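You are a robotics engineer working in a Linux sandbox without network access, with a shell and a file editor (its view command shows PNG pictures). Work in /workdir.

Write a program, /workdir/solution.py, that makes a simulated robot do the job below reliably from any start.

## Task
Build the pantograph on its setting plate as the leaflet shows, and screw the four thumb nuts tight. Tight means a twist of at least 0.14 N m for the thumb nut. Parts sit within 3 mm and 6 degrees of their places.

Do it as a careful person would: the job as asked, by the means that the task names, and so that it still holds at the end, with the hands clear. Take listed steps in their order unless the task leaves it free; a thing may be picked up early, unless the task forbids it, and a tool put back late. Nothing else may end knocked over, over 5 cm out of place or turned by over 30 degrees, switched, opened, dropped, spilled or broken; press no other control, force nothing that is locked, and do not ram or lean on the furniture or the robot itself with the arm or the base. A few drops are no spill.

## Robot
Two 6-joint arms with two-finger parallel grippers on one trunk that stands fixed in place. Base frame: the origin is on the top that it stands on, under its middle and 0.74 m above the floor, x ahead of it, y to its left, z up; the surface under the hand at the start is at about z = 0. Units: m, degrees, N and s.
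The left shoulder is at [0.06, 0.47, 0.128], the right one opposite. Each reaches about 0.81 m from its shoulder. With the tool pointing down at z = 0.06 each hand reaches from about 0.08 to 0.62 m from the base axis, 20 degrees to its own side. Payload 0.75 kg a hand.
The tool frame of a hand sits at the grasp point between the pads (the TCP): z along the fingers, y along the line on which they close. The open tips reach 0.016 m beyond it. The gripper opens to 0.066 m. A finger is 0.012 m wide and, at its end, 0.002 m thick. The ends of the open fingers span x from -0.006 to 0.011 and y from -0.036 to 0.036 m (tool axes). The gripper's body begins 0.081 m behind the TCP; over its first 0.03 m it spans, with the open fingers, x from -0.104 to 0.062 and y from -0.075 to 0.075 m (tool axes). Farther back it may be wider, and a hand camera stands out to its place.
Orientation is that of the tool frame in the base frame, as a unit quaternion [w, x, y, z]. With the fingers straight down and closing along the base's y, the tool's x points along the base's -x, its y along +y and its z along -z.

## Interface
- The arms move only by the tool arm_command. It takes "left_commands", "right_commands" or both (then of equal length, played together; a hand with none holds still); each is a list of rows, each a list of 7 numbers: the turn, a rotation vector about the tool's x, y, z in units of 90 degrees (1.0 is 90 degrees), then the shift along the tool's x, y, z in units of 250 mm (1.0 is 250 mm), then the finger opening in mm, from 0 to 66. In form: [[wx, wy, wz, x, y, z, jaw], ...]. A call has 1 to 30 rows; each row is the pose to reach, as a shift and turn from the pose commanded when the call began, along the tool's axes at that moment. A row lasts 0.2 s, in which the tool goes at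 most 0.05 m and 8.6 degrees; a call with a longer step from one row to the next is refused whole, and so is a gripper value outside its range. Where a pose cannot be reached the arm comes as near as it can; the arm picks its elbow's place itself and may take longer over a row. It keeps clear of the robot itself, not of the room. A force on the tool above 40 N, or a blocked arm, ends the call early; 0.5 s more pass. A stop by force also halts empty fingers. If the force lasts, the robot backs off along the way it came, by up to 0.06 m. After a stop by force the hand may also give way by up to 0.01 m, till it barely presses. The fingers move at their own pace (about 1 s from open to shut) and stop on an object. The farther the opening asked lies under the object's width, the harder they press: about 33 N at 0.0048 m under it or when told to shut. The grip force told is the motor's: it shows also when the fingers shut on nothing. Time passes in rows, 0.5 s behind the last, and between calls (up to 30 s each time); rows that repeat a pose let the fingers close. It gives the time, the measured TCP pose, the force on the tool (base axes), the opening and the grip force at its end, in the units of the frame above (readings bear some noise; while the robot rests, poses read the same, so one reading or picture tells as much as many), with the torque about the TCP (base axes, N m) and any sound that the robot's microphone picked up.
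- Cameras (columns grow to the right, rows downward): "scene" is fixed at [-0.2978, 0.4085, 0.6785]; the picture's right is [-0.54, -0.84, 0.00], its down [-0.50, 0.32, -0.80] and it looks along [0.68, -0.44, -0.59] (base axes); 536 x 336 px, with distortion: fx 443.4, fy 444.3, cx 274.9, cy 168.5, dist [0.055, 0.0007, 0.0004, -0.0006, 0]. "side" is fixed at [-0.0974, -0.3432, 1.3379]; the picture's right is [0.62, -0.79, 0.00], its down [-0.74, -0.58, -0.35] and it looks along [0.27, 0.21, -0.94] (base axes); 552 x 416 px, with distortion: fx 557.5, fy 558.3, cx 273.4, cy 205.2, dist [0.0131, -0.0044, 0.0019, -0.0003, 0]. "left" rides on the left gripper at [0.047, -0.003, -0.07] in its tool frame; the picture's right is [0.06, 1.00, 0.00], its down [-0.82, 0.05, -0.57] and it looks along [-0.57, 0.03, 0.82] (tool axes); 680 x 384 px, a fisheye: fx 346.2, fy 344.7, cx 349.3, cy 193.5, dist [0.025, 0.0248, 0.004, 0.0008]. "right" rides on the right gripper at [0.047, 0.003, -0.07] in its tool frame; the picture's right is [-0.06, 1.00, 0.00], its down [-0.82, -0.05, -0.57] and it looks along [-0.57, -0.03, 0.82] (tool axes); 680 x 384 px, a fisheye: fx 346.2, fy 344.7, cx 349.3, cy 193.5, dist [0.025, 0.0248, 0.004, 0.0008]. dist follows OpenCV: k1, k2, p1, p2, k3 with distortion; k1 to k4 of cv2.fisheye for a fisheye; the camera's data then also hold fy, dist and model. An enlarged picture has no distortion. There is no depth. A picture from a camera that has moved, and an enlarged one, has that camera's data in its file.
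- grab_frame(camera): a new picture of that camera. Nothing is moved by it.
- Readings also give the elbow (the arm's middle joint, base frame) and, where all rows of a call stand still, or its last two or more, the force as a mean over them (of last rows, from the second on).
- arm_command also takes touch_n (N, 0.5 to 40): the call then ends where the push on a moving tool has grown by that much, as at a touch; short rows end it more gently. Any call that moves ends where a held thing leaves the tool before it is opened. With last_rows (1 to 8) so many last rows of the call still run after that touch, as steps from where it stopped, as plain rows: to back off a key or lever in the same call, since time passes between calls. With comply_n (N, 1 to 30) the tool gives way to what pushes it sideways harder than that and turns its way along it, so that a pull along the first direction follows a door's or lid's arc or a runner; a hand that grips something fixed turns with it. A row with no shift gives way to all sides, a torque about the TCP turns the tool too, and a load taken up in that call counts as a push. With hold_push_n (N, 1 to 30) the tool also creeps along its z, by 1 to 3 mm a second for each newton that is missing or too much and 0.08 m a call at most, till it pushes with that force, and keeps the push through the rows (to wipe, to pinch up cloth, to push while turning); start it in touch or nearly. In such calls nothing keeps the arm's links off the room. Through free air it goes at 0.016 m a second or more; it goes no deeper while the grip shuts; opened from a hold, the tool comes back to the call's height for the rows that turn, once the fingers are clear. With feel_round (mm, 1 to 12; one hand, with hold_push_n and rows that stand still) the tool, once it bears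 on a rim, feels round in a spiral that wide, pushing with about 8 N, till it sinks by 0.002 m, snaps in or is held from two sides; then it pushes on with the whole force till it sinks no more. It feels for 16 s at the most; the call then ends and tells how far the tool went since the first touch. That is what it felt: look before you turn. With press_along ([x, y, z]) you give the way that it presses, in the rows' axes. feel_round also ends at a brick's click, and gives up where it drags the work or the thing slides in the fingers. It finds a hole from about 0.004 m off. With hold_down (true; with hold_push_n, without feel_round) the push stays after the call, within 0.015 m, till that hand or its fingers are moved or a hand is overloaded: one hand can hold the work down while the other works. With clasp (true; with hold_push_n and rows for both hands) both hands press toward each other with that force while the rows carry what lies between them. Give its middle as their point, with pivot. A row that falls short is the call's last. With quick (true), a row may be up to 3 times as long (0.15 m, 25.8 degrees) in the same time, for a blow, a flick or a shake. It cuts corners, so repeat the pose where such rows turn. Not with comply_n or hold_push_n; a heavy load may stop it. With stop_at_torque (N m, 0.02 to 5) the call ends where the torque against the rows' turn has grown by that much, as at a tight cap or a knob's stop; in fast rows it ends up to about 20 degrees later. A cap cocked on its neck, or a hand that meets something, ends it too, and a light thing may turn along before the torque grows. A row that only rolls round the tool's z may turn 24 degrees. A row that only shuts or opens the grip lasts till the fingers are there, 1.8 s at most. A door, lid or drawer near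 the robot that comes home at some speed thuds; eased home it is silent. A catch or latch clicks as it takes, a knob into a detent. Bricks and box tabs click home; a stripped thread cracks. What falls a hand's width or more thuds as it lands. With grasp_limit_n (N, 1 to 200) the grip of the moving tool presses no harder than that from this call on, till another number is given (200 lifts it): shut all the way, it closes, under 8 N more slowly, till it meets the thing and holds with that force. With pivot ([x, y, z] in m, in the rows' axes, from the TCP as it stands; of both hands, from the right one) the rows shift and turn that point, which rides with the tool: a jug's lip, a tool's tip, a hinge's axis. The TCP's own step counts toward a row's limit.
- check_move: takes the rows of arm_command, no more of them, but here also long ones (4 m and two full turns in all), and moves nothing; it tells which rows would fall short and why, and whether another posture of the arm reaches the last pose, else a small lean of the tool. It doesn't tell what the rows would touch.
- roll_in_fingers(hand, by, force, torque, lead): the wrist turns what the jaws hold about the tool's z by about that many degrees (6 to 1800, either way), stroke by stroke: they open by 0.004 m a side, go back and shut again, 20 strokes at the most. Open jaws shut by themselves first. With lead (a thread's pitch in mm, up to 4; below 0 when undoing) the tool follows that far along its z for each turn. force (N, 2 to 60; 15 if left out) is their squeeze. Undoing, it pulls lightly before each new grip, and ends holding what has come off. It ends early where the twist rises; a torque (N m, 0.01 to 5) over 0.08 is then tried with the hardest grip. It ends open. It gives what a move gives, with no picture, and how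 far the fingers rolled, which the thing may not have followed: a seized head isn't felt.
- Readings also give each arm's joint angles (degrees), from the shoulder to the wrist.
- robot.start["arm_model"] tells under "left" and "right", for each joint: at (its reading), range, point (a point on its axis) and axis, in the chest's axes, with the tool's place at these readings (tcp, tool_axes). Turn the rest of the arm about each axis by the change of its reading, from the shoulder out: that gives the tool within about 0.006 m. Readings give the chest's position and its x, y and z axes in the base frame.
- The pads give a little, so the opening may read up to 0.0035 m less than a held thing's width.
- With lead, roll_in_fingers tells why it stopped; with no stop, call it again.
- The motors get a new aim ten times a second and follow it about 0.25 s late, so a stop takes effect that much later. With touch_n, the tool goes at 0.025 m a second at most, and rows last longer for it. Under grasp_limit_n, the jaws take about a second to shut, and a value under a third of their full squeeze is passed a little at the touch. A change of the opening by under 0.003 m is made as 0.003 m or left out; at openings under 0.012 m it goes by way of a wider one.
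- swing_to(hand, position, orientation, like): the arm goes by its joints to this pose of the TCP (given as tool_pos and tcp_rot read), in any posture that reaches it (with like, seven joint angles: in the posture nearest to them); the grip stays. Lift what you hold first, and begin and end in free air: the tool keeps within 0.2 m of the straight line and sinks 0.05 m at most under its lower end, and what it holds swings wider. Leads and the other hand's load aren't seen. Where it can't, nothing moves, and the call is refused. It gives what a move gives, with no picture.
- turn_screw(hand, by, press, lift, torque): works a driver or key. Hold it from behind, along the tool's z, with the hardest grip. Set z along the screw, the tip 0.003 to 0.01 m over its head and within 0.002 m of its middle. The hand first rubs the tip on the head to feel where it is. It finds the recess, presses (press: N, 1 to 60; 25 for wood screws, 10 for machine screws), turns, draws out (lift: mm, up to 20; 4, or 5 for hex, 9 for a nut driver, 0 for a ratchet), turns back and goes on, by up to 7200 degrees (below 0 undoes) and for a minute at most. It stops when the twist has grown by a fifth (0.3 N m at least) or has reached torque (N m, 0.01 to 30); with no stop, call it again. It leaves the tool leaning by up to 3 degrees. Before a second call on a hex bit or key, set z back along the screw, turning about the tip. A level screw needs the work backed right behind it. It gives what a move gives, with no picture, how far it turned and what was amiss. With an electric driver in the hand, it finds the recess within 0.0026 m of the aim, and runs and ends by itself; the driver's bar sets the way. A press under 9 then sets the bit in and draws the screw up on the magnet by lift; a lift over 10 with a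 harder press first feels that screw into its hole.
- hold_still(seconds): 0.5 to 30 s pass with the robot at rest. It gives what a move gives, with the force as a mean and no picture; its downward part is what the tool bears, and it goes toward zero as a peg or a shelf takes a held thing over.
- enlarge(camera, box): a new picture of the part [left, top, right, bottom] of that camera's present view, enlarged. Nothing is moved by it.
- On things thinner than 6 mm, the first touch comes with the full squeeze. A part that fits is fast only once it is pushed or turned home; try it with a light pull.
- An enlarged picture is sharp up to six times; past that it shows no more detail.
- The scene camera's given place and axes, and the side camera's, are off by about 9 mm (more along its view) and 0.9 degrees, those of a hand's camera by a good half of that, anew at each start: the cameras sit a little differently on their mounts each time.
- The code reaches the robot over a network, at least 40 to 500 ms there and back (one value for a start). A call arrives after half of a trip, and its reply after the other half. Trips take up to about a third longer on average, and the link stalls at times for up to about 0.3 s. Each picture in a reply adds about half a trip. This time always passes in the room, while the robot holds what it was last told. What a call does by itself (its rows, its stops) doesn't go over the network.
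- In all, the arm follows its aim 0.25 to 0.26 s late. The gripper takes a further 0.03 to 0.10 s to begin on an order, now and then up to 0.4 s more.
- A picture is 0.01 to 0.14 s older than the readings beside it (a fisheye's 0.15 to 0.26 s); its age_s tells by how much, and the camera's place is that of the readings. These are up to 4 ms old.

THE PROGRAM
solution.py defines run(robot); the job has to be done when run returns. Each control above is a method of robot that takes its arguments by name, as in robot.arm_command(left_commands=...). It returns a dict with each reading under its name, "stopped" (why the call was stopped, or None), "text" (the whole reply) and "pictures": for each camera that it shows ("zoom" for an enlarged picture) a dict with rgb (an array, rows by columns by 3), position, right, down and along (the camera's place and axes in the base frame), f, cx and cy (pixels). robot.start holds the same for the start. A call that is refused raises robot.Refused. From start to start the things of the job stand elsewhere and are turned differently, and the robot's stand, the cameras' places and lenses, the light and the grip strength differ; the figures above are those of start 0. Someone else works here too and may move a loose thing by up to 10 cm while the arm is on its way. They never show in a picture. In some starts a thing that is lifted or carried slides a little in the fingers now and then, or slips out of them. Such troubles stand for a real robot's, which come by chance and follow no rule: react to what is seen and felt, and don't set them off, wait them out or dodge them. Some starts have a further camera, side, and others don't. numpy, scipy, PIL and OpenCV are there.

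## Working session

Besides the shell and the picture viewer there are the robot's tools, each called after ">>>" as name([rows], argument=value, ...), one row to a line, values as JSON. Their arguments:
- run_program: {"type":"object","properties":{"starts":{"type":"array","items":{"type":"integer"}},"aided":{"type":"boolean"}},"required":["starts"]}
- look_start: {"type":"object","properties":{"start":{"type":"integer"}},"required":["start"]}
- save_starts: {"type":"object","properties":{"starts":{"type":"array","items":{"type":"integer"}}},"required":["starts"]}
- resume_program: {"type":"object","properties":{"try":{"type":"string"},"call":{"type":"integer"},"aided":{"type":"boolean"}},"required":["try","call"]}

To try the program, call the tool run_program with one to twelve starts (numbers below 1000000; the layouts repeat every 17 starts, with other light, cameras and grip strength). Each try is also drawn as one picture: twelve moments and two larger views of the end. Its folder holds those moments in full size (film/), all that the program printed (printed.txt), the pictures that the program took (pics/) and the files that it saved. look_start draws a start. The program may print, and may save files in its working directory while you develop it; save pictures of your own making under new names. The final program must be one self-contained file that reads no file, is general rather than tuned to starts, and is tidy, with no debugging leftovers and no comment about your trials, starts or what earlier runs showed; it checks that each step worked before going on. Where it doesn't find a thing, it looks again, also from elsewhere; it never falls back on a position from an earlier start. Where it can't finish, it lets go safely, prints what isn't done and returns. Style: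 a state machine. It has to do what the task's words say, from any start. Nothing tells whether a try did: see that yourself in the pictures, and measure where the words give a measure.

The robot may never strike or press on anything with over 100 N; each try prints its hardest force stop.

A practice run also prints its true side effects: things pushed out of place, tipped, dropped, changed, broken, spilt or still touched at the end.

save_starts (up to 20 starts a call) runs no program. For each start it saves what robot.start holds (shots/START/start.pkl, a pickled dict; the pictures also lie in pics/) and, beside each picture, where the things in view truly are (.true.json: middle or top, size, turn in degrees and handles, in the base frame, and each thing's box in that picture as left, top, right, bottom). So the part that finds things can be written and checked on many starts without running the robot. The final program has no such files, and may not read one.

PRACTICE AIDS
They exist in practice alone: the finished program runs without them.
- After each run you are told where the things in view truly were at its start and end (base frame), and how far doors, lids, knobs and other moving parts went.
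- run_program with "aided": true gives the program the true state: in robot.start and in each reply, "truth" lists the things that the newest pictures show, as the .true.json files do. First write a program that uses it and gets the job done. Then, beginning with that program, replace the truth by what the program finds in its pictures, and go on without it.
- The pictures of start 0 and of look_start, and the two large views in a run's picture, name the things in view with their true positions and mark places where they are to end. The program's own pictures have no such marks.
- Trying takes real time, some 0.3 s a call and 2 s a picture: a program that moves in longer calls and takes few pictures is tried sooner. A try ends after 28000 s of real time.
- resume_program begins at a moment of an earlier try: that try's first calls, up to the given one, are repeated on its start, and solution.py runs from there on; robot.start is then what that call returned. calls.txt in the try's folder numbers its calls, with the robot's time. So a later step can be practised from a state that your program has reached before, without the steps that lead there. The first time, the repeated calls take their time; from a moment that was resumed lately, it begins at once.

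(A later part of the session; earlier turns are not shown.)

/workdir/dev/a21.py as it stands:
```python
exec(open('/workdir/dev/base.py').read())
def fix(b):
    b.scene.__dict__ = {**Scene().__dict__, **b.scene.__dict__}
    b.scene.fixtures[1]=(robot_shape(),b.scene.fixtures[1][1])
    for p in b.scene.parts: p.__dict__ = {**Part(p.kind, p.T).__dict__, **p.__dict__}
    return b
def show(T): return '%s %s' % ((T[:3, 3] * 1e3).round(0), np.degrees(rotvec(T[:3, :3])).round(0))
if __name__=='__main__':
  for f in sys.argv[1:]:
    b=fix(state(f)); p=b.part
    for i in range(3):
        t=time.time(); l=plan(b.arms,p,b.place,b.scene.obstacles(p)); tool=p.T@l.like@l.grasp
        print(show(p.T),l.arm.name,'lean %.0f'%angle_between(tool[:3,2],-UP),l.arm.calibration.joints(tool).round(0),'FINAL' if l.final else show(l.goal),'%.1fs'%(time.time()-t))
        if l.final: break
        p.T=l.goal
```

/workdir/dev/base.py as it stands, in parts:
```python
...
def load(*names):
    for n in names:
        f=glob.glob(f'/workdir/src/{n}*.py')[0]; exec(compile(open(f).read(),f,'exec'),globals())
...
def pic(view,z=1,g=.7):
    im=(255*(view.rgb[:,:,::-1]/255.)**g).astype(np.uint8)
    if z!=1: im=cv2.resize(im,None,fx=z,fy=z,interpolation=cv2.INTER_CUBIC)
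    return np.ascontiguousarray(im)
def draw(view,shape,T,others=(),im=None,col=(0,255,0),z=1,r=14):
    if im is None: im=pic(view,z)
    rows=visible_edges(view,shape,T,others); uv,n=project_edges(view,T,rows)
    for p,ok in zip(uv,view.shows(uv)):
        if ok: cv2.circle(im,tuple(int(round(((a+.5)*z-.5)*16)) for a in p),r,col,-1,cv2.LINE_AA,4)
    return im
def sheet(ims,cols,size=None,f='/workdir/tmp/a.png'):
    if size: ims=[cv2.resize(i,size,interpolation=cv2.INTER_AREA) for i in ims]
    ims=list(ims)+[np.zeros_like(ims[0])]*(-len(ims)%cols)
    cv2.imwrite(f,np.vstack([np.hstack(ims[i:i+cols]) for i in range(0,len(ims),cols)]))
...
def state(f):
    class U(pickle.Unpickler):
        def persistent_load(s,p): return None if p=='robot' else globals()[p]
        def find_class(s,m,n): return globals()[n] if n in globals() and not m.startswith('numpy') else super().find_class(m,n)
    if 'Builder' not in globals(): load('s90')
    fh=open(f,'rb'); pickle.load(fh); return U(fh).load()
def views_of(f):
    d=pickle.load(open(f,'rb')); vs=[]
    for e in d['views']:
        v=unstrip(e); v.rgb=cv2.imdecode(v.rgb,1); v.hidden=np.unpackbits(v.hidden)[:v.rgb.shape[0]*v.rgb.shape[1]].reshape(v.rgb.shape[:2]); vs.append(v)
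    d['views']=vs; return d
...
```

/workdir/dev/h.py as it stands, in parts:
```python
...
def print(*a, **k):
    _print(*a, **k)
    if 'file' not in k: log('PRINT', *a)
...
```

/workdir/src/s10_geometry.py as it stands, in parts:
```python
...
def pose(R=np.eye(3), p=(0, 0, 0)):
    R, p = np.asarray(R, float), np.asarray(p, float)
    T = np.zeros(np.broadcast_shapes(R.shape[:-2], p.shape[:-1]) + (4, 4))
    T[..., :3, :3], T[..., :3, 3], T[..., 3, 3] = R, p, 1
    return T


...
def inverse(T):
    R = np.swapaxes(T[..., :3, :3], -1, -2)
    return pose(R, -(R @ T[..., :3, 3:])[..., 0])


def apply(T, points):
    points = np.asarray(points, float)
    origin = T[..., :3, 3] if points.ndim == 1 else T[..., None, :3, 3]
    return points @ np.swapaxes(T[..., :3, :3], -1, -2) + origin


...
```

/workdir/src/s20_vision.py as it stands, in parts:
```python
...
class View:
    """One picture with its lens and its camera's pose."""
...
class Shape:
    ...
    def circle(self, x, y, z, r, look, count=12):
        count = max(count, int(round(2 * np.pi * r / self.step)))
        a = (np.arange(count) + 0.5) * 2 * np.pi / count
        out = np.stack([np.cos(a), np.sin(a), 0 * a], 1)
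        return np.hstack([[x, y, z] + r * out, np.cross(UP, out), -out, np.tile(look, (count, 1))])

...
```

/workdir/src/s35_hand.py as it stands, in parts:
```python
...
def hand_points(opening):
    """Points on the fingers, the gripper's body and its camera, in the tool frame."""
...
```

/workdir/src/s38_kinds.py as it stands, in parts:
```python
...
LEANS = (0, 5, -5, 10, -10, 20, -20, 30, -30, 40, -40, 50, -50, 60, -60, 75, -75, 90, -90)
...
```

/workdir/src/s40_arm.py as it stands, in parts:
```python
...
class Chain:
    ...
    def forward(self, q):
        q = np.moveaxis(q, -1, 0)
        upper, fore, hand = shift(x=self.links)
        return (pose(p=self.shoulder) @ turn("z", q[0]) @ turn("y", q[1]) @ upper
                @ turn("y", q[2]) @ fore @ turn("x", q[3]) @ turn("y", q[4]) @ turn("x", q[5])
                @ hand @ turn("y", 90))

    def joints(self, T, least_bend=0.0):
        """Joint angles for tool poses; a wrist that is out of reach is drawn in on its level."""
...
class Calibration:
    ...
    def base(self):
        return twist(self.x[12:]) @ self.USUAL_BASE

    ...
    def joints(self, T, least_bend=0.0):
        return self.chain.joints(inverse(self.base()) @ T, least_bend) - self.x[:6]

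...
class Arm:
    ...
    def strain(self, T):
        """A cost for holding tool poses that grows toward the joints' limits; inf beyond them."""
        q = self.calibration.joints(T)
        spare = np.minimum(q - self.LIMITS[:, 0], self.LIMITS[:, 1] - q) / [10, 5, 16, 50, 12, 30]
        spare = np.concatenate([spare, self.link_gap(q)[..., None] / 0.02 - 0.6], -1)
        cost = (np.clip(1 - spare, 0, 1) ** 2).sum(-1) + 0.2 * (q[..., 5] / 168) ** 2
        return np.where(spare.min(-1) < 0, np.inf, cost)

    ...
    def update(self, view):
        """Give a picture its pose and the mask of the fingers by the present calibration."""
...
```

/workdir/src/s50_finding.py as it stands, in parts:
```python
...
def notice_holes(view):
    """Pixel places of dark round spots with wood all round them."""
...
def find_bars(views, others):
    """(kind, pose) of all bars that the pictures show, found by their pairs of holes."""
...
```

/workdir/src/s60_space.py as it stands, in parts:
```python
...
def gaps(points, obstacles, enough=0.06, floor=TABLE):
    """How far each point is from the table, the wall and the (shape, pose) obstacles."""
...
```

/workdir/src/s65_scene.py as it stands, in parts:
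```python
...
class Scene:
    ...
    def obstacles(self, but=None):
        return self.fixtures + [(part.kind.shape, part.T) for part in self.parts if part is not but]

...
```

```bash
cd /workdir && ./lg 041 260 | head -40; ./sm 039 600
```

```text
[ 818 #545] restored /workdir/runs/039_start10/state_0545_reach_nut.pkl key (0, 0.2)
[ 818 #545] test nut B right w 65.1
[ 826 #547] [0.31 0.3 0.2 ] [0.06 0.47 0.13] [-0.02 78.78 11.22 0.04 0.02 -0.05] [0.31 0.3 0.2 ] [-0.01 78.78 11.22 0.04 0.02 -0.05]
[ 834 #549] POSE 0.035 0.02 [ -51.95 -35.03 35.4 -3.3 83.2 -157.38] read-q [ 0.03 -0.05 0.08 -0.06 -0.12 0.03] aim [-36.6 36.15] F [-9.2, 12.0, -1.7] tool [63.26 18.43 80.25]
[ 834 #550] refit nut sup 0.85 n 93 moved [-0.13 -0.23 0.6 ] [ 0.03 -0.27 0. ]
[ 835 #551] POSE 0.035 0.01 [ -51.89 -30.15 26.6 -3.36 87.34 -157.31] read-q [-0.02 -0.03 -0.02 -0. -0.07 0.06] aim [-31.59 26.85] F [-12.1, 15.1, -3.0] tool [71.89 9.37 78.71]
[ 835 #552] refit nut sup 0.80 n 93 moved [ 0.17 -0.37 0.68] [ 0.07 -0.2 -0. ]
[ 836 #553] POSE 0.035 0.006 [ -51.78 -27.74 22.09 -3.37 89.45 -157.32] read-q [-0.04 -0.14 0.19 0. -0.17 -0.03] aim [-29.08 22.09] F [-12.7, 14.6, -2.6] tool [76.26 6.24 78.38]
[ 836 #554] refit nut sup 0.80 n 93 moved [ 0.52 -0.96 0.81] [ 0.15 -0.03 0. ]
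[ 838 #555] POSE 0.035 0.003 [ -51.65 -24.9 16.42 -3.35 92.16 -157.44] read-q [-0.07 0.12 -0.34 -0.01 0.12 -0.01] aim [-26.8 17.72] F [-12.0, 14.5, -2.9] tool [80.78 3.32 79.42]
[ 838 #556] refit nut sup 0.83 n 93 moved [ 1.05 -3.83 0.01] [-0.05 0.04 -0. ]
[ 839 #557] POSE 0.035 0 [ -51.72 -21.7 10.19 -3.38 95.2 -157.28] read-q [ 0.01 -0.38 0.69 -0.09 -0.42 0.03] aim [-22.96 9.77] F [-10.3, 12.3, -2.4] tool [82.77 -0.1 79.38]
[ 839 #558] refit nut sup 0.84 n 93 moved [ 1.48 -5.84 -1.11] [-0.13 0.17 -0. ]
[ 841 #559] POSE 0.035 -0.003 [ -51.66 -21.69 10.66 -3.11 94.18 -157.39] read-q [-0.05 0.01 -0.08 0.05 -0.01 0.04] aim [-24.05 10.22] F [6.9, -8.1, -0.3] tool [85.51 -0.8 76.91]
[ 841 #560] refit nut sup 0.82 n 93 moved [ 1.58 -6.64 -0.33] [-0.25 -0.04 -0. ]
[ 843 #561] POSE 0.035 0.006 [ -51.54 -27.17 21.9 -3.03 89.15 -157.62] read-q [ 0.02 -0.01 0.08 0.07 -0.07 -0.03] aim [-28.42 21.48] F [16.0, -19.1, 2.3] tool [79.77 7.71 73.66]
[ 843 #562] refit nut sup 0.82 n 93 moved [ 0.58 -1.37 1.27] [-0.1 -0.16 -0. ]
[ 844 #563] POSE 0.008 0 [ -51.7 -25.88 21.08 -3.57 87.12 -157.49] read-q [-0.01 -0.2 0.4 0. -0.34 0.04] aim [-25.96 21.67] F [-3.1, 5.1, 1.1] tool [83.05 -1.1 65.37]
[ 844 #564] refit nut sup 0.84 n 93 moved [ 0.66 -1.64 1.41] [-0.3 0.02 0. ]
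[ 846 #565] POSE 0.07 0.005 [ -51.9 -26.06 13.49 -3.58 96.56 -157.31] read-q [-0.01 -0.12 0.29 0.01 -0.18 -0.04] aim [-27.3 13.07] F [0.8, -1.0, -5.0] tool [ 73.18 6.75 106.06]
[ 846 #566] refit nut sup 0.80 n 93 moved [ 1.16 -4.62 -0.2 ] [ 0.31 -0.11 0. ]
[ 848 #567] POSE 0.07 0.015 [ -51.8 -32.48 21.48 -2.99 93.34 -157.66] read-q [-0.01 -0.1 0.1 -0.17 -0.06 0.11] aim [-33.7 21.06] F [15.0, -18.5, 4.3] tool [ 69.27 15.61 128.27]
[ 848 #568] refit nut sup 0.86 n 93 moved [ 0.89 -0.98 1.53] [ 0.14 0.08 -0. ]
[ 848 #568] PRINT Not done: nut B, nut D, nut A
[ 848 #568] end; cpu 3
== 039_start10
#0 : find_plate survey#48
#64 post B: I.77 r5 P Ss V.75
#98 post A: I.79 r20 P Sss V.69
#143 post C: I.74 r40 P.62 down I.77 r0 P Ss V.76
#211 post D: I.75 r0 P.61 Ss V.78
#244 long bar: I.95 l0 P Ss V.90
#290 short bar D-C: I.90 l0 P Ss V.83
#324 short bar A-D: search#324 I.00 search#342 I.51 search#371 I.88 l1 P Ss V.89
#425 pencil bar: I.87 l19 P Ss V.78
#473 nut C: I.92 r0 P Ss V.85 R
#511 nut B: I.95 r10 P Ss V.88 R. R. R. R. R.(240:0.05) R. R. R..55 R. R.(75:0.09) R..47 <#836 turn_back: the nut is not seen on its stud> V.90 R. R. R. R.(117:0.06) R. R. R. R. R.(224:0.01)...(50:0.19) R. R.41 <#1145 reach_nut: the nut is not seen on its stud> retire <#1149 Not done: nut B, nut D, nut A> END 1440s
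== 039_start13
#0 : find_plate survey#48
#80 post B: I.85 r0 P Ss V.68
#115 post A: I.70 r5 P Ss V.83
#148 post C: I.81 <#155 inspect: no way to take the post to its place> I.82 <#163 inspect: no way to take the post to its place> I.78 r28 P.64 Ss V.74
#198 post D: I.81 <#204 inspect: no way to take the post to its place> I.79 <#211 inspect: no way to take the post to its place> I.78 <#218 inspect: no way to take the post to its place> I.79 <#226 inspect: no way to take the post to its place> I.76 <#234 inspect: no way to take the post to its place> I.76 <#242 inspect: no way to take the post to its place> I.73 <#250 inspect: no way to take the post to its place> I.82 <#258 inspect: no way to take the post to its place> I.75 <#266 inspect: no way to take the post to its place> I.81 <#273 inspect: no way to take the post to its place> I.81 <#
== 039_start4
#0 : find_plate survey#49
#65 post B: I.78 r20 P Ss V.66
#100 post A: I.82 r20 P Ss V.77
#141 post C: I.79 r50 P Ss V.69
#179 post D: I.70 r30 P down I.68 l50 P Ss V.74
#250 long bar: I.92 l0 P Ss V.94
#289 short bar D-C: I.90 l0 P Ss V.98
#331 short bar A-D: I.89 l1 P Ss V.72
#368 pencil bar: I.92 l26 P Ss V.88
#409 nut C: I.93 r0 P Ss V.86 R
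#445 nut B: I.98 r20 P Ss V.90 R........(76:0.28) V.92
#600 nut D: I.87 r40 P Ss V.74 R
#641 nut A: I.89 r5 P Ss V.84 R retire <#689 The pantograph is built and its nuts are tight.> END 1004s
== 039_start5
#0 : find_plate survey#49
#64 post B: I.79 r20 P Sssss V.76
#133 post A: I.80 r20 P Ss V.76
#169 post C: I.77 r0 P Ss V.71
#202 post D: I.72 r40 P Ss V.76
#236 long bar: I.98 l0 P Ss V.93
#280 short bar D-C: I.98 l0 P Ss V.93
#318 short bar A-D: I.90 l0 P Ss V.85
#357 pencil bar: I.94 l5 P Ss V.89
#398 nut C: I.89 r0 P Ss V.85 R
#436 nut B: I.97 r20 P Ss V.84 R........(83:0.30) V.81
#593 nut D: I.94 r0 P Ss V.88 R
#636 nut A: I.91 r20 P Ss V.71 R retire <#679 The pantograph is built and its nuts are tight.> END 1283s
```

```bash
cd /workdir && ls runs/041_start10 runs/041_start10/pics | head -70; cat runs/041_start10/calls.txt | tail -25 | cut -c1-200; python3 -c "
import json,glob
for f in sorted(glob.glob('runs/041_start10/pics/*.json'))[-10:]:
    d=json.load(open(f)); print(f[-20:],{k:d[k] for k in d if k in('position','age_s','along')})
"
```

```text
runs/041_start10:
calls.txt
film
film.png
log.txt
o0550_test_refit.jpg
o0552_test_refit.jpg
o0554_test_refit.jpg
o0556_test_refit.jpg
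o0558_test_refit.jpg
o0560_test_refit.jpg
o0562_test_refit.jpg
o0564_test_refit.jpg
o0566_test_refit.jpg
o0568_test_refit.jpg
pics
printed.txt
solution.py
v0550_test.pkl
v0552_test.pkl
v0554_test.pkl
v0556_test.pkl
v0558_test.pkl
v0560_test.pkl
v0562_test.pkl
v0564_test.pkl
v0566_test.pkl
v0568_test.pkl

runs/041_start10/pics:
598_right.json
598_right.png
603_zoom.json
603_zoom.png
605_zoom.json
605_zoom.png
607_zoom.json
607_zoom.png
609_zoom.json
609_zoom.png
611_zoom.json
611_zoom.png
613_zoom.json
613_zoom.png
615_zoom.json
615_zoom.png
617_zoom.json
617_zoom.png
619_zoom.json
619_zoom.png
621_zoom.json
621_zoom.png
544 818.5 s arm_command
545 818.7 s grab_frame
546 822.6 s arm_command
547 826.0 s arm_command
548 829.9 s arm_command
549 833.5 s arm_command
550 833.6 s enlarge
551 835.1 s arm_command
552 835.2 s enlarge
553 836.5 s arm_command
554 836.6 s enlarge
555 837.9 s arm_command
556 838.0 s enlarge
557 839.4 s arm_command
558 839.5 s enlarge
559 840.9 s arm_command
560 841.0 s enlarge
561 842.7 s arm_command
562 842.8 s enlarge
563 844.1 s arm_command
564 844.2 s enlarge
565 846.0 s arm_command
566 846.1 s enlarge
567 847.6 s arm_command
568 847.7 s enlarge
0/pics/603_zoom.json {'position': [0.4172, -0.0242, 0.1774], 'along': [-0.1691, 0.4365, -0.8837], 'age_s': 0.239}
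0/pics/605_zoom.json {'position': [0.4252, -0.0345, 0.1761], 'along': [-0.1685, 0.4399, -0.8821], 'age_s': 0.208}
0/pics/607_zoom.json {'position': [0.4295, -0.0378, 0.1757], 'along': [-0.1682, 0.4396, -0.8823], 'age_s': 0.235}
0/pics/609_zoom.json {'position': [0.4339, -0.0411, 0.1771], 'along': [-0.1684, 0.4381, -0.8831], 'age_s': 0.238}
0/pics/611_zoom.json {'position': [0.4355, -0.0443, 0.1773], 'along': [-0.1658, 0.4382, -0.8834], 'age_s': 0.218}
0/pics/613_zoom.json {'position': [0.4376, -0.0452, 0.1749], 'along': [-0.1583, 0.4351, -0.8863], 'age_s': 0.22}
0/pics/615_zoom.json {'position': [0.4334, -0.0367, 0.1708], 'along': [-0.1709, 0.4424, -0.8804], 'age_s': 0.228}
0/pics/617_zoom.json {'position': [0.4351, -0.0435, 0.1639], 'along': [-0.1597, 0.4174, -0.8945], 'age_s': 0.218}
0/pics/619_zoom.json {'position': [0.4264, -0.0371, 0.2035], 'along': [-0.1688, 0.4415, -0.8813], 'age_s': 0.22}
0/pics/621_zoom.json {'position': [0.4216, -0.0265, 0.2267], 'along': [-0.1533, 0.4243, -0.8924], 'age_s': 0.218}
```

```bash
cd /workdir && cat > dev/a24.py <<'E'
exec(open('/workdir/dev/base.py').read())
b=state('runs/039_start10/state_0545_reach_nut.pkl'); a=b.arms[0]
print(a.calibration.x[:6], b.arms[1].calibration.x[:6])
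js=sorted(glob.glob('runs/041_start10/pics/*zoom.json'))
for f,j in zip(sorted(glob.glob('runs/041_start10/v*.pkl')),js):
    d=views_of(f); v=d['views'][0]; J=json.load(open(j))
    cam=a.chain.forward(v.q)@a.calibration.given_mount
    print(v.q[:3], (cam[:3,3]-J['position'])*1e3, (d['fit']-d['T'])[:3,3]*1e3)
s=pickle.load(open('shots/10/start.pkl','rb')); print(s['arm_model']['left'])
E
python3 dev/a24.py
```

```text
[ 0.25  0.21 -0.41  3.39  3.98  3.36] [ 0.05 -0.4   0.31  3.35  0.55  2.86]
[-51.95 -35.03  35.4 ] [ 0.26 -0.07  0.34] [-0.13 -0.23  0.6 ]
[-51.89 -30.15  26.6 ] [0.31 0.18 0.01] [ 0.17 -0.37  0.68]
[-51.78 -27.74  22.09] [ 0.21 -0.02  0.11] [ 0.52 -0.96  0.81]
[-51.65 -24.9   16.42] [ 0.16  0.1  -0.12] [ 1.05 -3.83  0.01]
[-51.72 -21.7   10.19] [ 0.07 -0.4  -0.32] [ 1.48 -5.84 -1.11]
[-51.66 -21.69  10.66] [ 0.19  0.   -0.04] [ 1.58 -6.64 -0.33]
[-51.54 -27.17  21.9 ] [ 0.16 -0.12  0.08] [ 0.58 -1.37  1.27]
[-51.7  -25.88  21.08] [ 0.2  -0.34  0.28] [ 0.66 -1.64  1.41]
[-51.9  -26.06  13.49] [ 0.22 -0.22 -0.08] [ 1.16 -4.62 -0.2 ]
[-51.8  -32.48  21.48] [ 0.28 -0.2   0.04] [ 0.89 -0.98  1.53]
{'at': [51.25, 12.59, 0.0, 71.12, 0.01, 97.33, 50.86], 'range': [[-175.0, 175.0], [-104.0, 70.0], [0.0, 0.0], [2.0, 178.0], [-175.0, 175.0], [-105.0, 126.0], [-175.0, 175.0]], 'point': [[0.06, 0.47, -0.048], [0.06, 0.47, 0.0], [0.06, 0.47, 0.0], [0.1373, 0.3737, 0.2798], [0.2617, 0.2186, 0.3018], [0.3239, 0.1411, 0.3127], [0.3227, 0.1426, 0.208]], 'axis': [[0.0, 0.0, -1.0], [0.7799, 0.6259, 0.0], [0.0, 0.0, 0.0], [0.7799, 0.6259, 0.0], [-0.6221, 0.7752, -0.1096], [0.7799, 0.6259, -0.0002], [0.0115, -0.0141, 0.9998]], 'slides': [False, False, False, False, False, False, False], 'tcp': [0.3217, 0.1439, 0.113], 'tool_axes': [[-0.9999, 0.0061, 0.0108], [0.0062, 0.9999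, 0.014], [-0.0107, 0.0141, -0.9998]]}
```

```bash
cd /workdir && ls runs/039_start13 | grep -E "0(155|204|203|202)" ; cat > dev/a25.py <<'E'
__name__='x'
exec(open('/workdir/dev/a21.py').read())
b=fix(state(sys.argv[1])); p=b.part; kind=p.kind; obs=b.scene.obstacles(p)
print(show(p.T), p.middle*1e3, p.T[:3,2], [ (q.kind.name,(q.middle*1e3).round(0)) for q in b.scene.parts], b.scene.fixtures[2][1][:3,3])
for arm in b.arms:
  print(arm.name, arm.shoulder)
  for li,like in enumerate(kind.likes):
    for gi,g in enumerate(kind.grasps):
        t=p.T@like@g
        if t[2,2]>-.55 or abs(t[2,1])>.6: continue
        hand=hand_points(kind.opening); back=.016-hand[:,2]
        sp=gaps(apply(t,hand),obs,.03)-np.minimum(.1*back,.012)
        if arm.name=='right': print(li,LEANS[gi],arm.calibration.joints(t).round(0),'strain %.1f'%arm.strain(t),'spare %.1f'%(sp.min()*1e3),hand[sp.argmin()]*1e3,apply(t,hand[sp.argmin()])*1e3)
E
python3 dev/a25.py runs/039_start13/state_0204_recover.pkl; H=420 ./mont runs/039_start13/o0204*
```

```text
o0155_inspect_locate.jpg
o0204_inspect_locate.jpg
state_0155_recover.pkl
state_0204_recover.pkl
v0155_inspect.pkl
v0204_inspect.pkl
[ 167. -342.  -10.] [-80.  49. -49.] [ 175.58 -337.79  -10.  ] [ 0.89  0.45 -0.  ] [('short bar', array([ -1., 378.,  12.])), ('long bar', array([ -1., 330.,  14.])), ('pencil bar', array([-51., 282.,  14.])), ('short bar', array([ -1., 235.,  14.])), ('post', array([83., -0.,  4.])), ('post', array([  0., -75.,   4.])), ('nut', array([ -78., -254.,   -6.])), ('nut', array([  43., -425.,  -14.])), ('nut', array([ -21., -234.,   -7.])), ('post', array([ 0., 75.,  4.])), ('post', array([ 176., -338.,  -10.])), ('nut', array([-147., -267.,   -5.]))] [ 0.2  -0.03 -0.02]
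left [-0.32  0.48  0.11]
right [-0.26 -0.46  0.11]
1 -40 [ 15.  -2.  -0.  -9. 140. -10.] strain inf spare -46.6 [ -40.   75. -115.] [ 256.41 -213.71   40.35]
1 -50 [ 15. -16.  23.  -6. 121.  -7.] strain inf spare -57.7 [ -40.   50. -230.] [ 324.23 -207.84  148.91]
1 -60 [ 15. -27.  42.  -4. 104.  -6.] strain 0.0 spare -34.3 [-104.   40. -115.] [ 299.35 -231.41   47.12]
1 -75 [ 14. -40.  62.  -2.  82.  -7.] strain 0.0 spare -25.9 [-104.   40. -115.] [ 280.63 -240.74   84.79]
1 -90 [ 12. -51.  80.   1.  60.  -8.] strain 0.0 spare -10.0 [-104.   40.  -81.] [ 253.5  -254.26   82.  ]
3 40 [ 15.  -2.  -0.  -9. 140. 170.] strain inf spare -42.0 [  40.  -50. -170.] [ 305.27 -217.29   75.7 ]
3 50 [ 15. -16.  23.  -6. 121. 173.] strain inf spare -57.7 [  40.  -50. -230.] [ 324.23 -207.84  148.91]
3 60 [ 15. -27.  42.  -4. 104. 174.] strain inf spare -19.7 [  40.  -50. -230.] [ 296.75 -221.53  178.71]
3 75 [ 14. -40.  62.  -2.  82. 173.] strain inf spare -7.6 [  62.  -40. -115.] [ 244.32 -258.84   95.66]
3 90 [ 12. -51.  80.   1.  60. 172.] strain inf spare 6.0 [  8.3 -19.   16. ] [ 177.21 -315.75  -15.  ]
```

View /workdir/tmp/a.png

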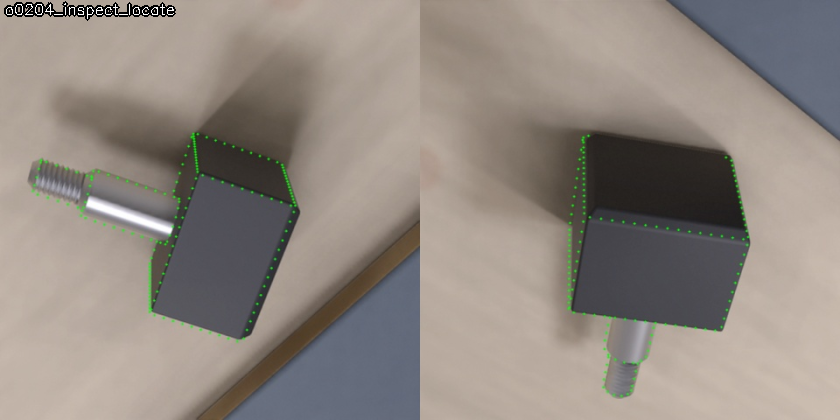

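```bash
cd /workdir && ./lg 039_start10 200 | grep -E "#(64|324|3[3-8][0-9])\]" | grep -v -E "post \[|nut \[" | head -50; sed -n 49,66p runs/039_start10/calls.txt; ls runs/039_start10/pics | grep png | sed -n 20,32p
```

```text
[ 129 #64] pencil bar [ 64.71 275.27 11.51] tilt 7 
[ 129 #64] short bar [ -0.17 235.33 14.34] tilt 0 
[ 129 #64] long bar [ -0.41 330.46 14.27] tilt 0 
[ 129 #64] choose right w 66.0
[ 129 #64] inspect post B right w 66.0
[ 473 #324] plate at seat [ 0.5 -0.25 0.14] [ 0.04 -0.09 0.08]
[ 473 #324] refit short bar sup 0.83 n 198 moved [-0.3 0.9 -0.01] [ 0.66 -0.16 -0.37]
[ 473 #324] choose short bar D-C left w 65.1
[ 473 #324] search short bar A-D left w 65.1
[ 493 #336] pencil bar [ 64.71 275.27 11.51] tilt 7 
[ 493 #336] short bar [-41.76 -38.6 13.63] tilt 1 short bar D-C
[ 493 #336] long bar [ 0.67 74.28 13.91] tilt 0 long bar
[ 493 #336] short bar [-35.67 -62.1 -14.73] tilt 4 
[ 493 #336] choose short bar A-D left w 65.1
[ 493 #336] inspect short bar A-D left w 65.1
[ 505 #342] fit_bar short bar sup 0.00 n 0 [-35.83 -61.94 -18.22] [ 1.55 3.48 -43.58] -> [-35.83 -61.94 -18.22] [ 1.55 3.48 -43.58]
[ 505 #342] search short bar A-D left w 65.1
[ 554 #366] pencil bar [ 64.71 275.27 11.51] tilt 7 
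[ 554 #366] short bar [-41.76 -38.6 13.63] tilt 1 short bar D-C
[ 554 #366] long bar [ 0.67 74.28 13.91] tilt 0 long bar
[ 554 #366] short bar [46.75 32.45 -4.32] tilt 4 
[ 554 #366] choose short bar A-D right w 65.1
[ 554 #366] inspect short bar A-D right w 65.1
[ 564 #371] fit_bar short bar sup 0.51 n 45 [46.93 32.28 -7.81] [ -4.83 1.74 131.95] -> [45.67 33.43 -8.47] [ -6.95 2.74 133.3 ]
[ 564 #371] search short bar A-D right w 65.1
[ 592 #386] short bar [-41.76 -38.6 13.63] tilt 1 short bar D-C
[ 592 #386] long bar [ 0.67 74.28 13.91] tilt 0 long bar
[ 592 #386] pencil bar [ 64.95 274.94 10.39] tilt 6 
[ 592 #386] short bar [ -0.12 378.75 12.45] tilt 0 
[ 592 #386] choose short bar A-D left w 65.1
[ 592 #386] inspect short bar A-D left w 65.1
49 99.0 s arm_command
50 99.1 s grab_frame
51 102.0 s arm_command
52 102.1 s grab_frame
53 105.8 s arm_command
54 106.0 s grab_frame
55 111.3 s arm_command
56 113.1 s arm_command
57 113.2 s grab_frame
58 118.0 s arm_command
59 121.0 s arm_command
60 125.0 s arm_command
61 125.8 s arm_command
62 125.9 s grab_frame
63 129.2 s arm_command
64 129.2 s grab_frame
65 132.7 s arm_command
66 132.8 s grab_frame
057_left.png
061_left.png
062_zoom.png
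064_left.png
067_left.png
069_left.png
073_left.png
080_right.png
082_right.png
085_right.png
086_zoom.png
090_zoom.png
092_zoom.png
```

```bash
cd /workdir && cat >> dev/base.py <<'E'
def view_from(b,f):
    J=json.load(open(f.replace('.png','.json'))); J['rgb']=cv2.imread(f)[:,:,::-1].copy()
    U,_,Vt=np.linalg.svd(np.array([J[k] for k in ('right','down','along')]).T)
    a=b.arms['right' in f.split('/')[-1]]; v=View(J,np.eye(4))
    v.q=a.chain.joints(pose(U@Vt,J['position'])@inverse(a.calibration.given_mount)); v.opening=.065; v.tint=a.tint
    return a.update(v)
E
cat > dev/a26.py <<'E'
__name__='x'
exec(open('/workdir/dev/a21.py').read())
b=fix(state('runs/039_start10/state_0064_choose.pkl'))
vs=[view_from(b,f'runs/039_start10/pics/{n:03d}_left.png') for n in (64,67,69,73)]
_f=fit_bar
def fit_bar(views,kind,T,o):
    f=_f(views,kind,T,o)
    if f.support>.5: print('  ',kind.name,'%.2f'%f.support,f.count,show(f.T))
    return f
ims=[]
for i,v in enumerate(vs):
    print(i); bars=find_bars(vs[max(0,i-2):i+1],[]); im=pic(v)
    for k,T in bars: draw(v,k.shape,T,im=im,r=8)
    for p in notice_holes(v): cv2.circle(im,tuple(int(a) for a in p),7,(0,0,255))
    ims.append(im)
sheet(ims,2)
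E
python3 dev/a26.py
```

```text
0
   long bar 0.87 212 [ 64. 276.   9.] [-0.  7.  0.]
   long bar 1.00 150 [ -0. 330.  10.] [  -1.   -0. -180.]
   long bar 0.60 212 [ 56. 235.   9.] [ 0.  2. -1.]
   long bar 0.84 135 [-56. 235.   9.] [  -0.    0. -180.]
   long bar 0.54 212 [112. 330.   9.] [-0.  1.  0.]
   long bar 0.86 132 [-47. 275.  20.] [ -10.   -1. -179.]
   short bar 0.96 126 [  0. 236.  10.] [  1.  -0. 180.]
   short bar 0.96 126 [  0. 236.  10.] [ 0.  1. -0.]
   short bar 0.95 126 [ 56. 330.  10.] [  -1.   -0. -180.]
   short bar 0.95 126 [ 56. 330.  10.] [-0.  1.  0.]
   short bar 0.91 126 [  8. 276.  16.] [-0.  8.  0.]
   short bar 0.91 126 [  8. 276.  16.] [ -12.   -0. -180.]
   pencil bar 0.90 237 [ 64. 276.   9.] [-0.  7.  0.]
   pencil bar 1.00 150 [ -0. 330.  10.] [  -1.   -0. -180.]
   pencil bar 0.52 237 [ 56. 235.   9.] [ 0.  2. -1.]
   pencil bar 0.84 135 [-56. 235.   9.] [  -0.    0. -180.]
   pencil bar 0.86 132 [-47. 275.  20.] [ -10.   -1. -179.]
1
   long bar 0.96 348 [ -0. 331.  11.] [-0.  0.  0.]
   long bar 0.96 348 [ -0. 331.  11.] [  -1.   -0. -180.]
   long bar 0.85 424 [ 64. 276.   9.] [-0.  7.  0.]
   long bar 0.58 424 [ 56. 236.  11.] [ 0.  0. -0.]
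   long bar 0.70 330 [-56. 236.  12.] [  1.  -0. 180.]
   long bar 0.63 336 [112. 331.  10.] [-0.  0.  0.]
   short bar 0.93 252 [  0. 236.  11.] [  1.  -0. 180.]
   short bar 0.93 252 [  0. 236.  11.] [ 0.  0. -0.]
   short bar 0.92 237 [ 56. 331.  11.] [-0.  0.  0.]
   short bar 0.92 237 [ 56. 331.  11.] [  -1.   -0. -180.]
   short bar 0.91 252 [  9. 276.  15.] [ -10.   -1. -179.]
   short bar 0.91 252 [  9. 276.  15.] [-0.  7.  0.]
   short bar 0.90 190 [-56. 331.  11.] [ 0.  0. -0.]
   short bar 0.90 190 [-56. 331.  11.] [  1.  -0. 180.]
   pencil bar 0.88 474 [ 64. 276.   9.] [-0.  7.  0.]
   pencil bar 0.85 374 [ -0. 331.  11.] [  -1.   -0. -180.]
   pencil bar 0.77 397 [  0. 331.  11.] [0. 0. 0.]
   pencil bar 0.51 474 [ 56. 236.  11.] [ 0.  0. -0.]
   pencil bar 0.65 353 [-56. 236.  12.] [  1.  -0. 180.]
   pencil bar 0.58 363 [112. 331.  10.] [-0.  0.  0.]
2
   long bar 0.89 477 [  0. 330.  10.] [ 0.  0. -0.]
   long bar 0.89 477 [  0. 330.  10.] [  0.  -0. 180.]
   long bar 0.85 570 [ 65. 275.   8.] [-1.  7.  0.]
   long bar 0.61 554 [ 57. 235.  10.] [ 0.  1. -0.]
   long bar 0.75 417 [-56. 235.  11.] [  0.  -1. 180.]
   short bar 0.79 368 [ 56. 330.  10.] [ 0.  1. -0.]
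   short bar 0.79 368 [ 56. 330.  10.] [  1.  -0. 180.]
   short bar 0.95 340 [  0. 235.  10.] [  0.  -1. 180.]
   short bar 0.95 340 [  0. 235.  10.] [ 0.  0. -0.]
   short bar 0.92 325 [  9. 275.  14.] [ -10.   -1. -179.]
   short bar 0.92 325 [  9. 275.  14.] [-0.  6.  0.]
   short bar 0.80 228 [-56. 331.  11.] [ 0.  1. -1.]
   short bar 0.80 228 [-56. 331.  11.] [  1.  -0. 179.]
   pencil bar 0.83 504 [  0. 330.  10.] [ -0.  -0. 180.]
   pencil bar 0.70 551 [  0. 330.  10.] [ 0.  0. -0.]
   pencil bar 0.84 646 [ 65. 275.   8.] [-0.  7.  0.]
   pencil bar 0.53 629 [ 57. 235.  10.] [ 0.  0. -0.]
   pencil bar 0.71 439 [-56. 235.  11.] [  0.  -1. 180.]
3
   long bar 0.81 328 [ -0. 331.  11.] [ 0.  1. -0.]
   long bar 0.80 328 [ -0. 331.  11.] [  1.  -0. 180.]
   long bar 0.73 372 [ 79. 273.   4.] [-1.  5.  1.]
   long bar 0.66 338 [ 56. 231.   5.] [-0.  4. -3.]
   long bar 0.62 373 [ 95. 270.  -2.] [-2.  3.  3.]
   long bar 0.70 281 [-55. 236.  11.] [  -0.    0. -180.]
   short bar 0.59 241 [ 56. 330.  11.] [  1.  -0. 180.]
   short bar 0.58 241 [ 56. 330.  11.] [ 0.  0. -0.]
   short bar 0.96 213 [  1. 236.  12.] [  -0.    0. -180.]
   short bar 0.96 213 [  1. 236.  12.] [0. 0. 0.]
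   short bar 0.85 207 [ 23. 269.   5.] [ 12.   3. 179.]
   short bar 0.85 207 [ 23. 269.   5.] [-2.  7. -0.]
   short bar 0.71 165 [-56. 331.  11.] [ 0.  0. -0.]
   short bar 0.71 165 [-56. 331.  11.] [  1.  -0. 180.]
   pencil bar 0.71 353 [ -0. 331.  11.] [  1.  -0. 180.]
   pencil bar 0.64 373 [ -0. 331.  11.] [ 0.  1. -0.]
   pencil bar 0.71 422 [ 79. 271.   1.] [-2.  7.  0.]
   pencil bar 0.72 422 [ 82. 269.  -3.] [-2.  6.  1.]
   pencil bar 0.53 394 [ 57. 237.  12.] [-0. -1.  1.]
   pencil bar 0.65 304 [-55. 236.  12.] [  -0.    0. -180.]
```

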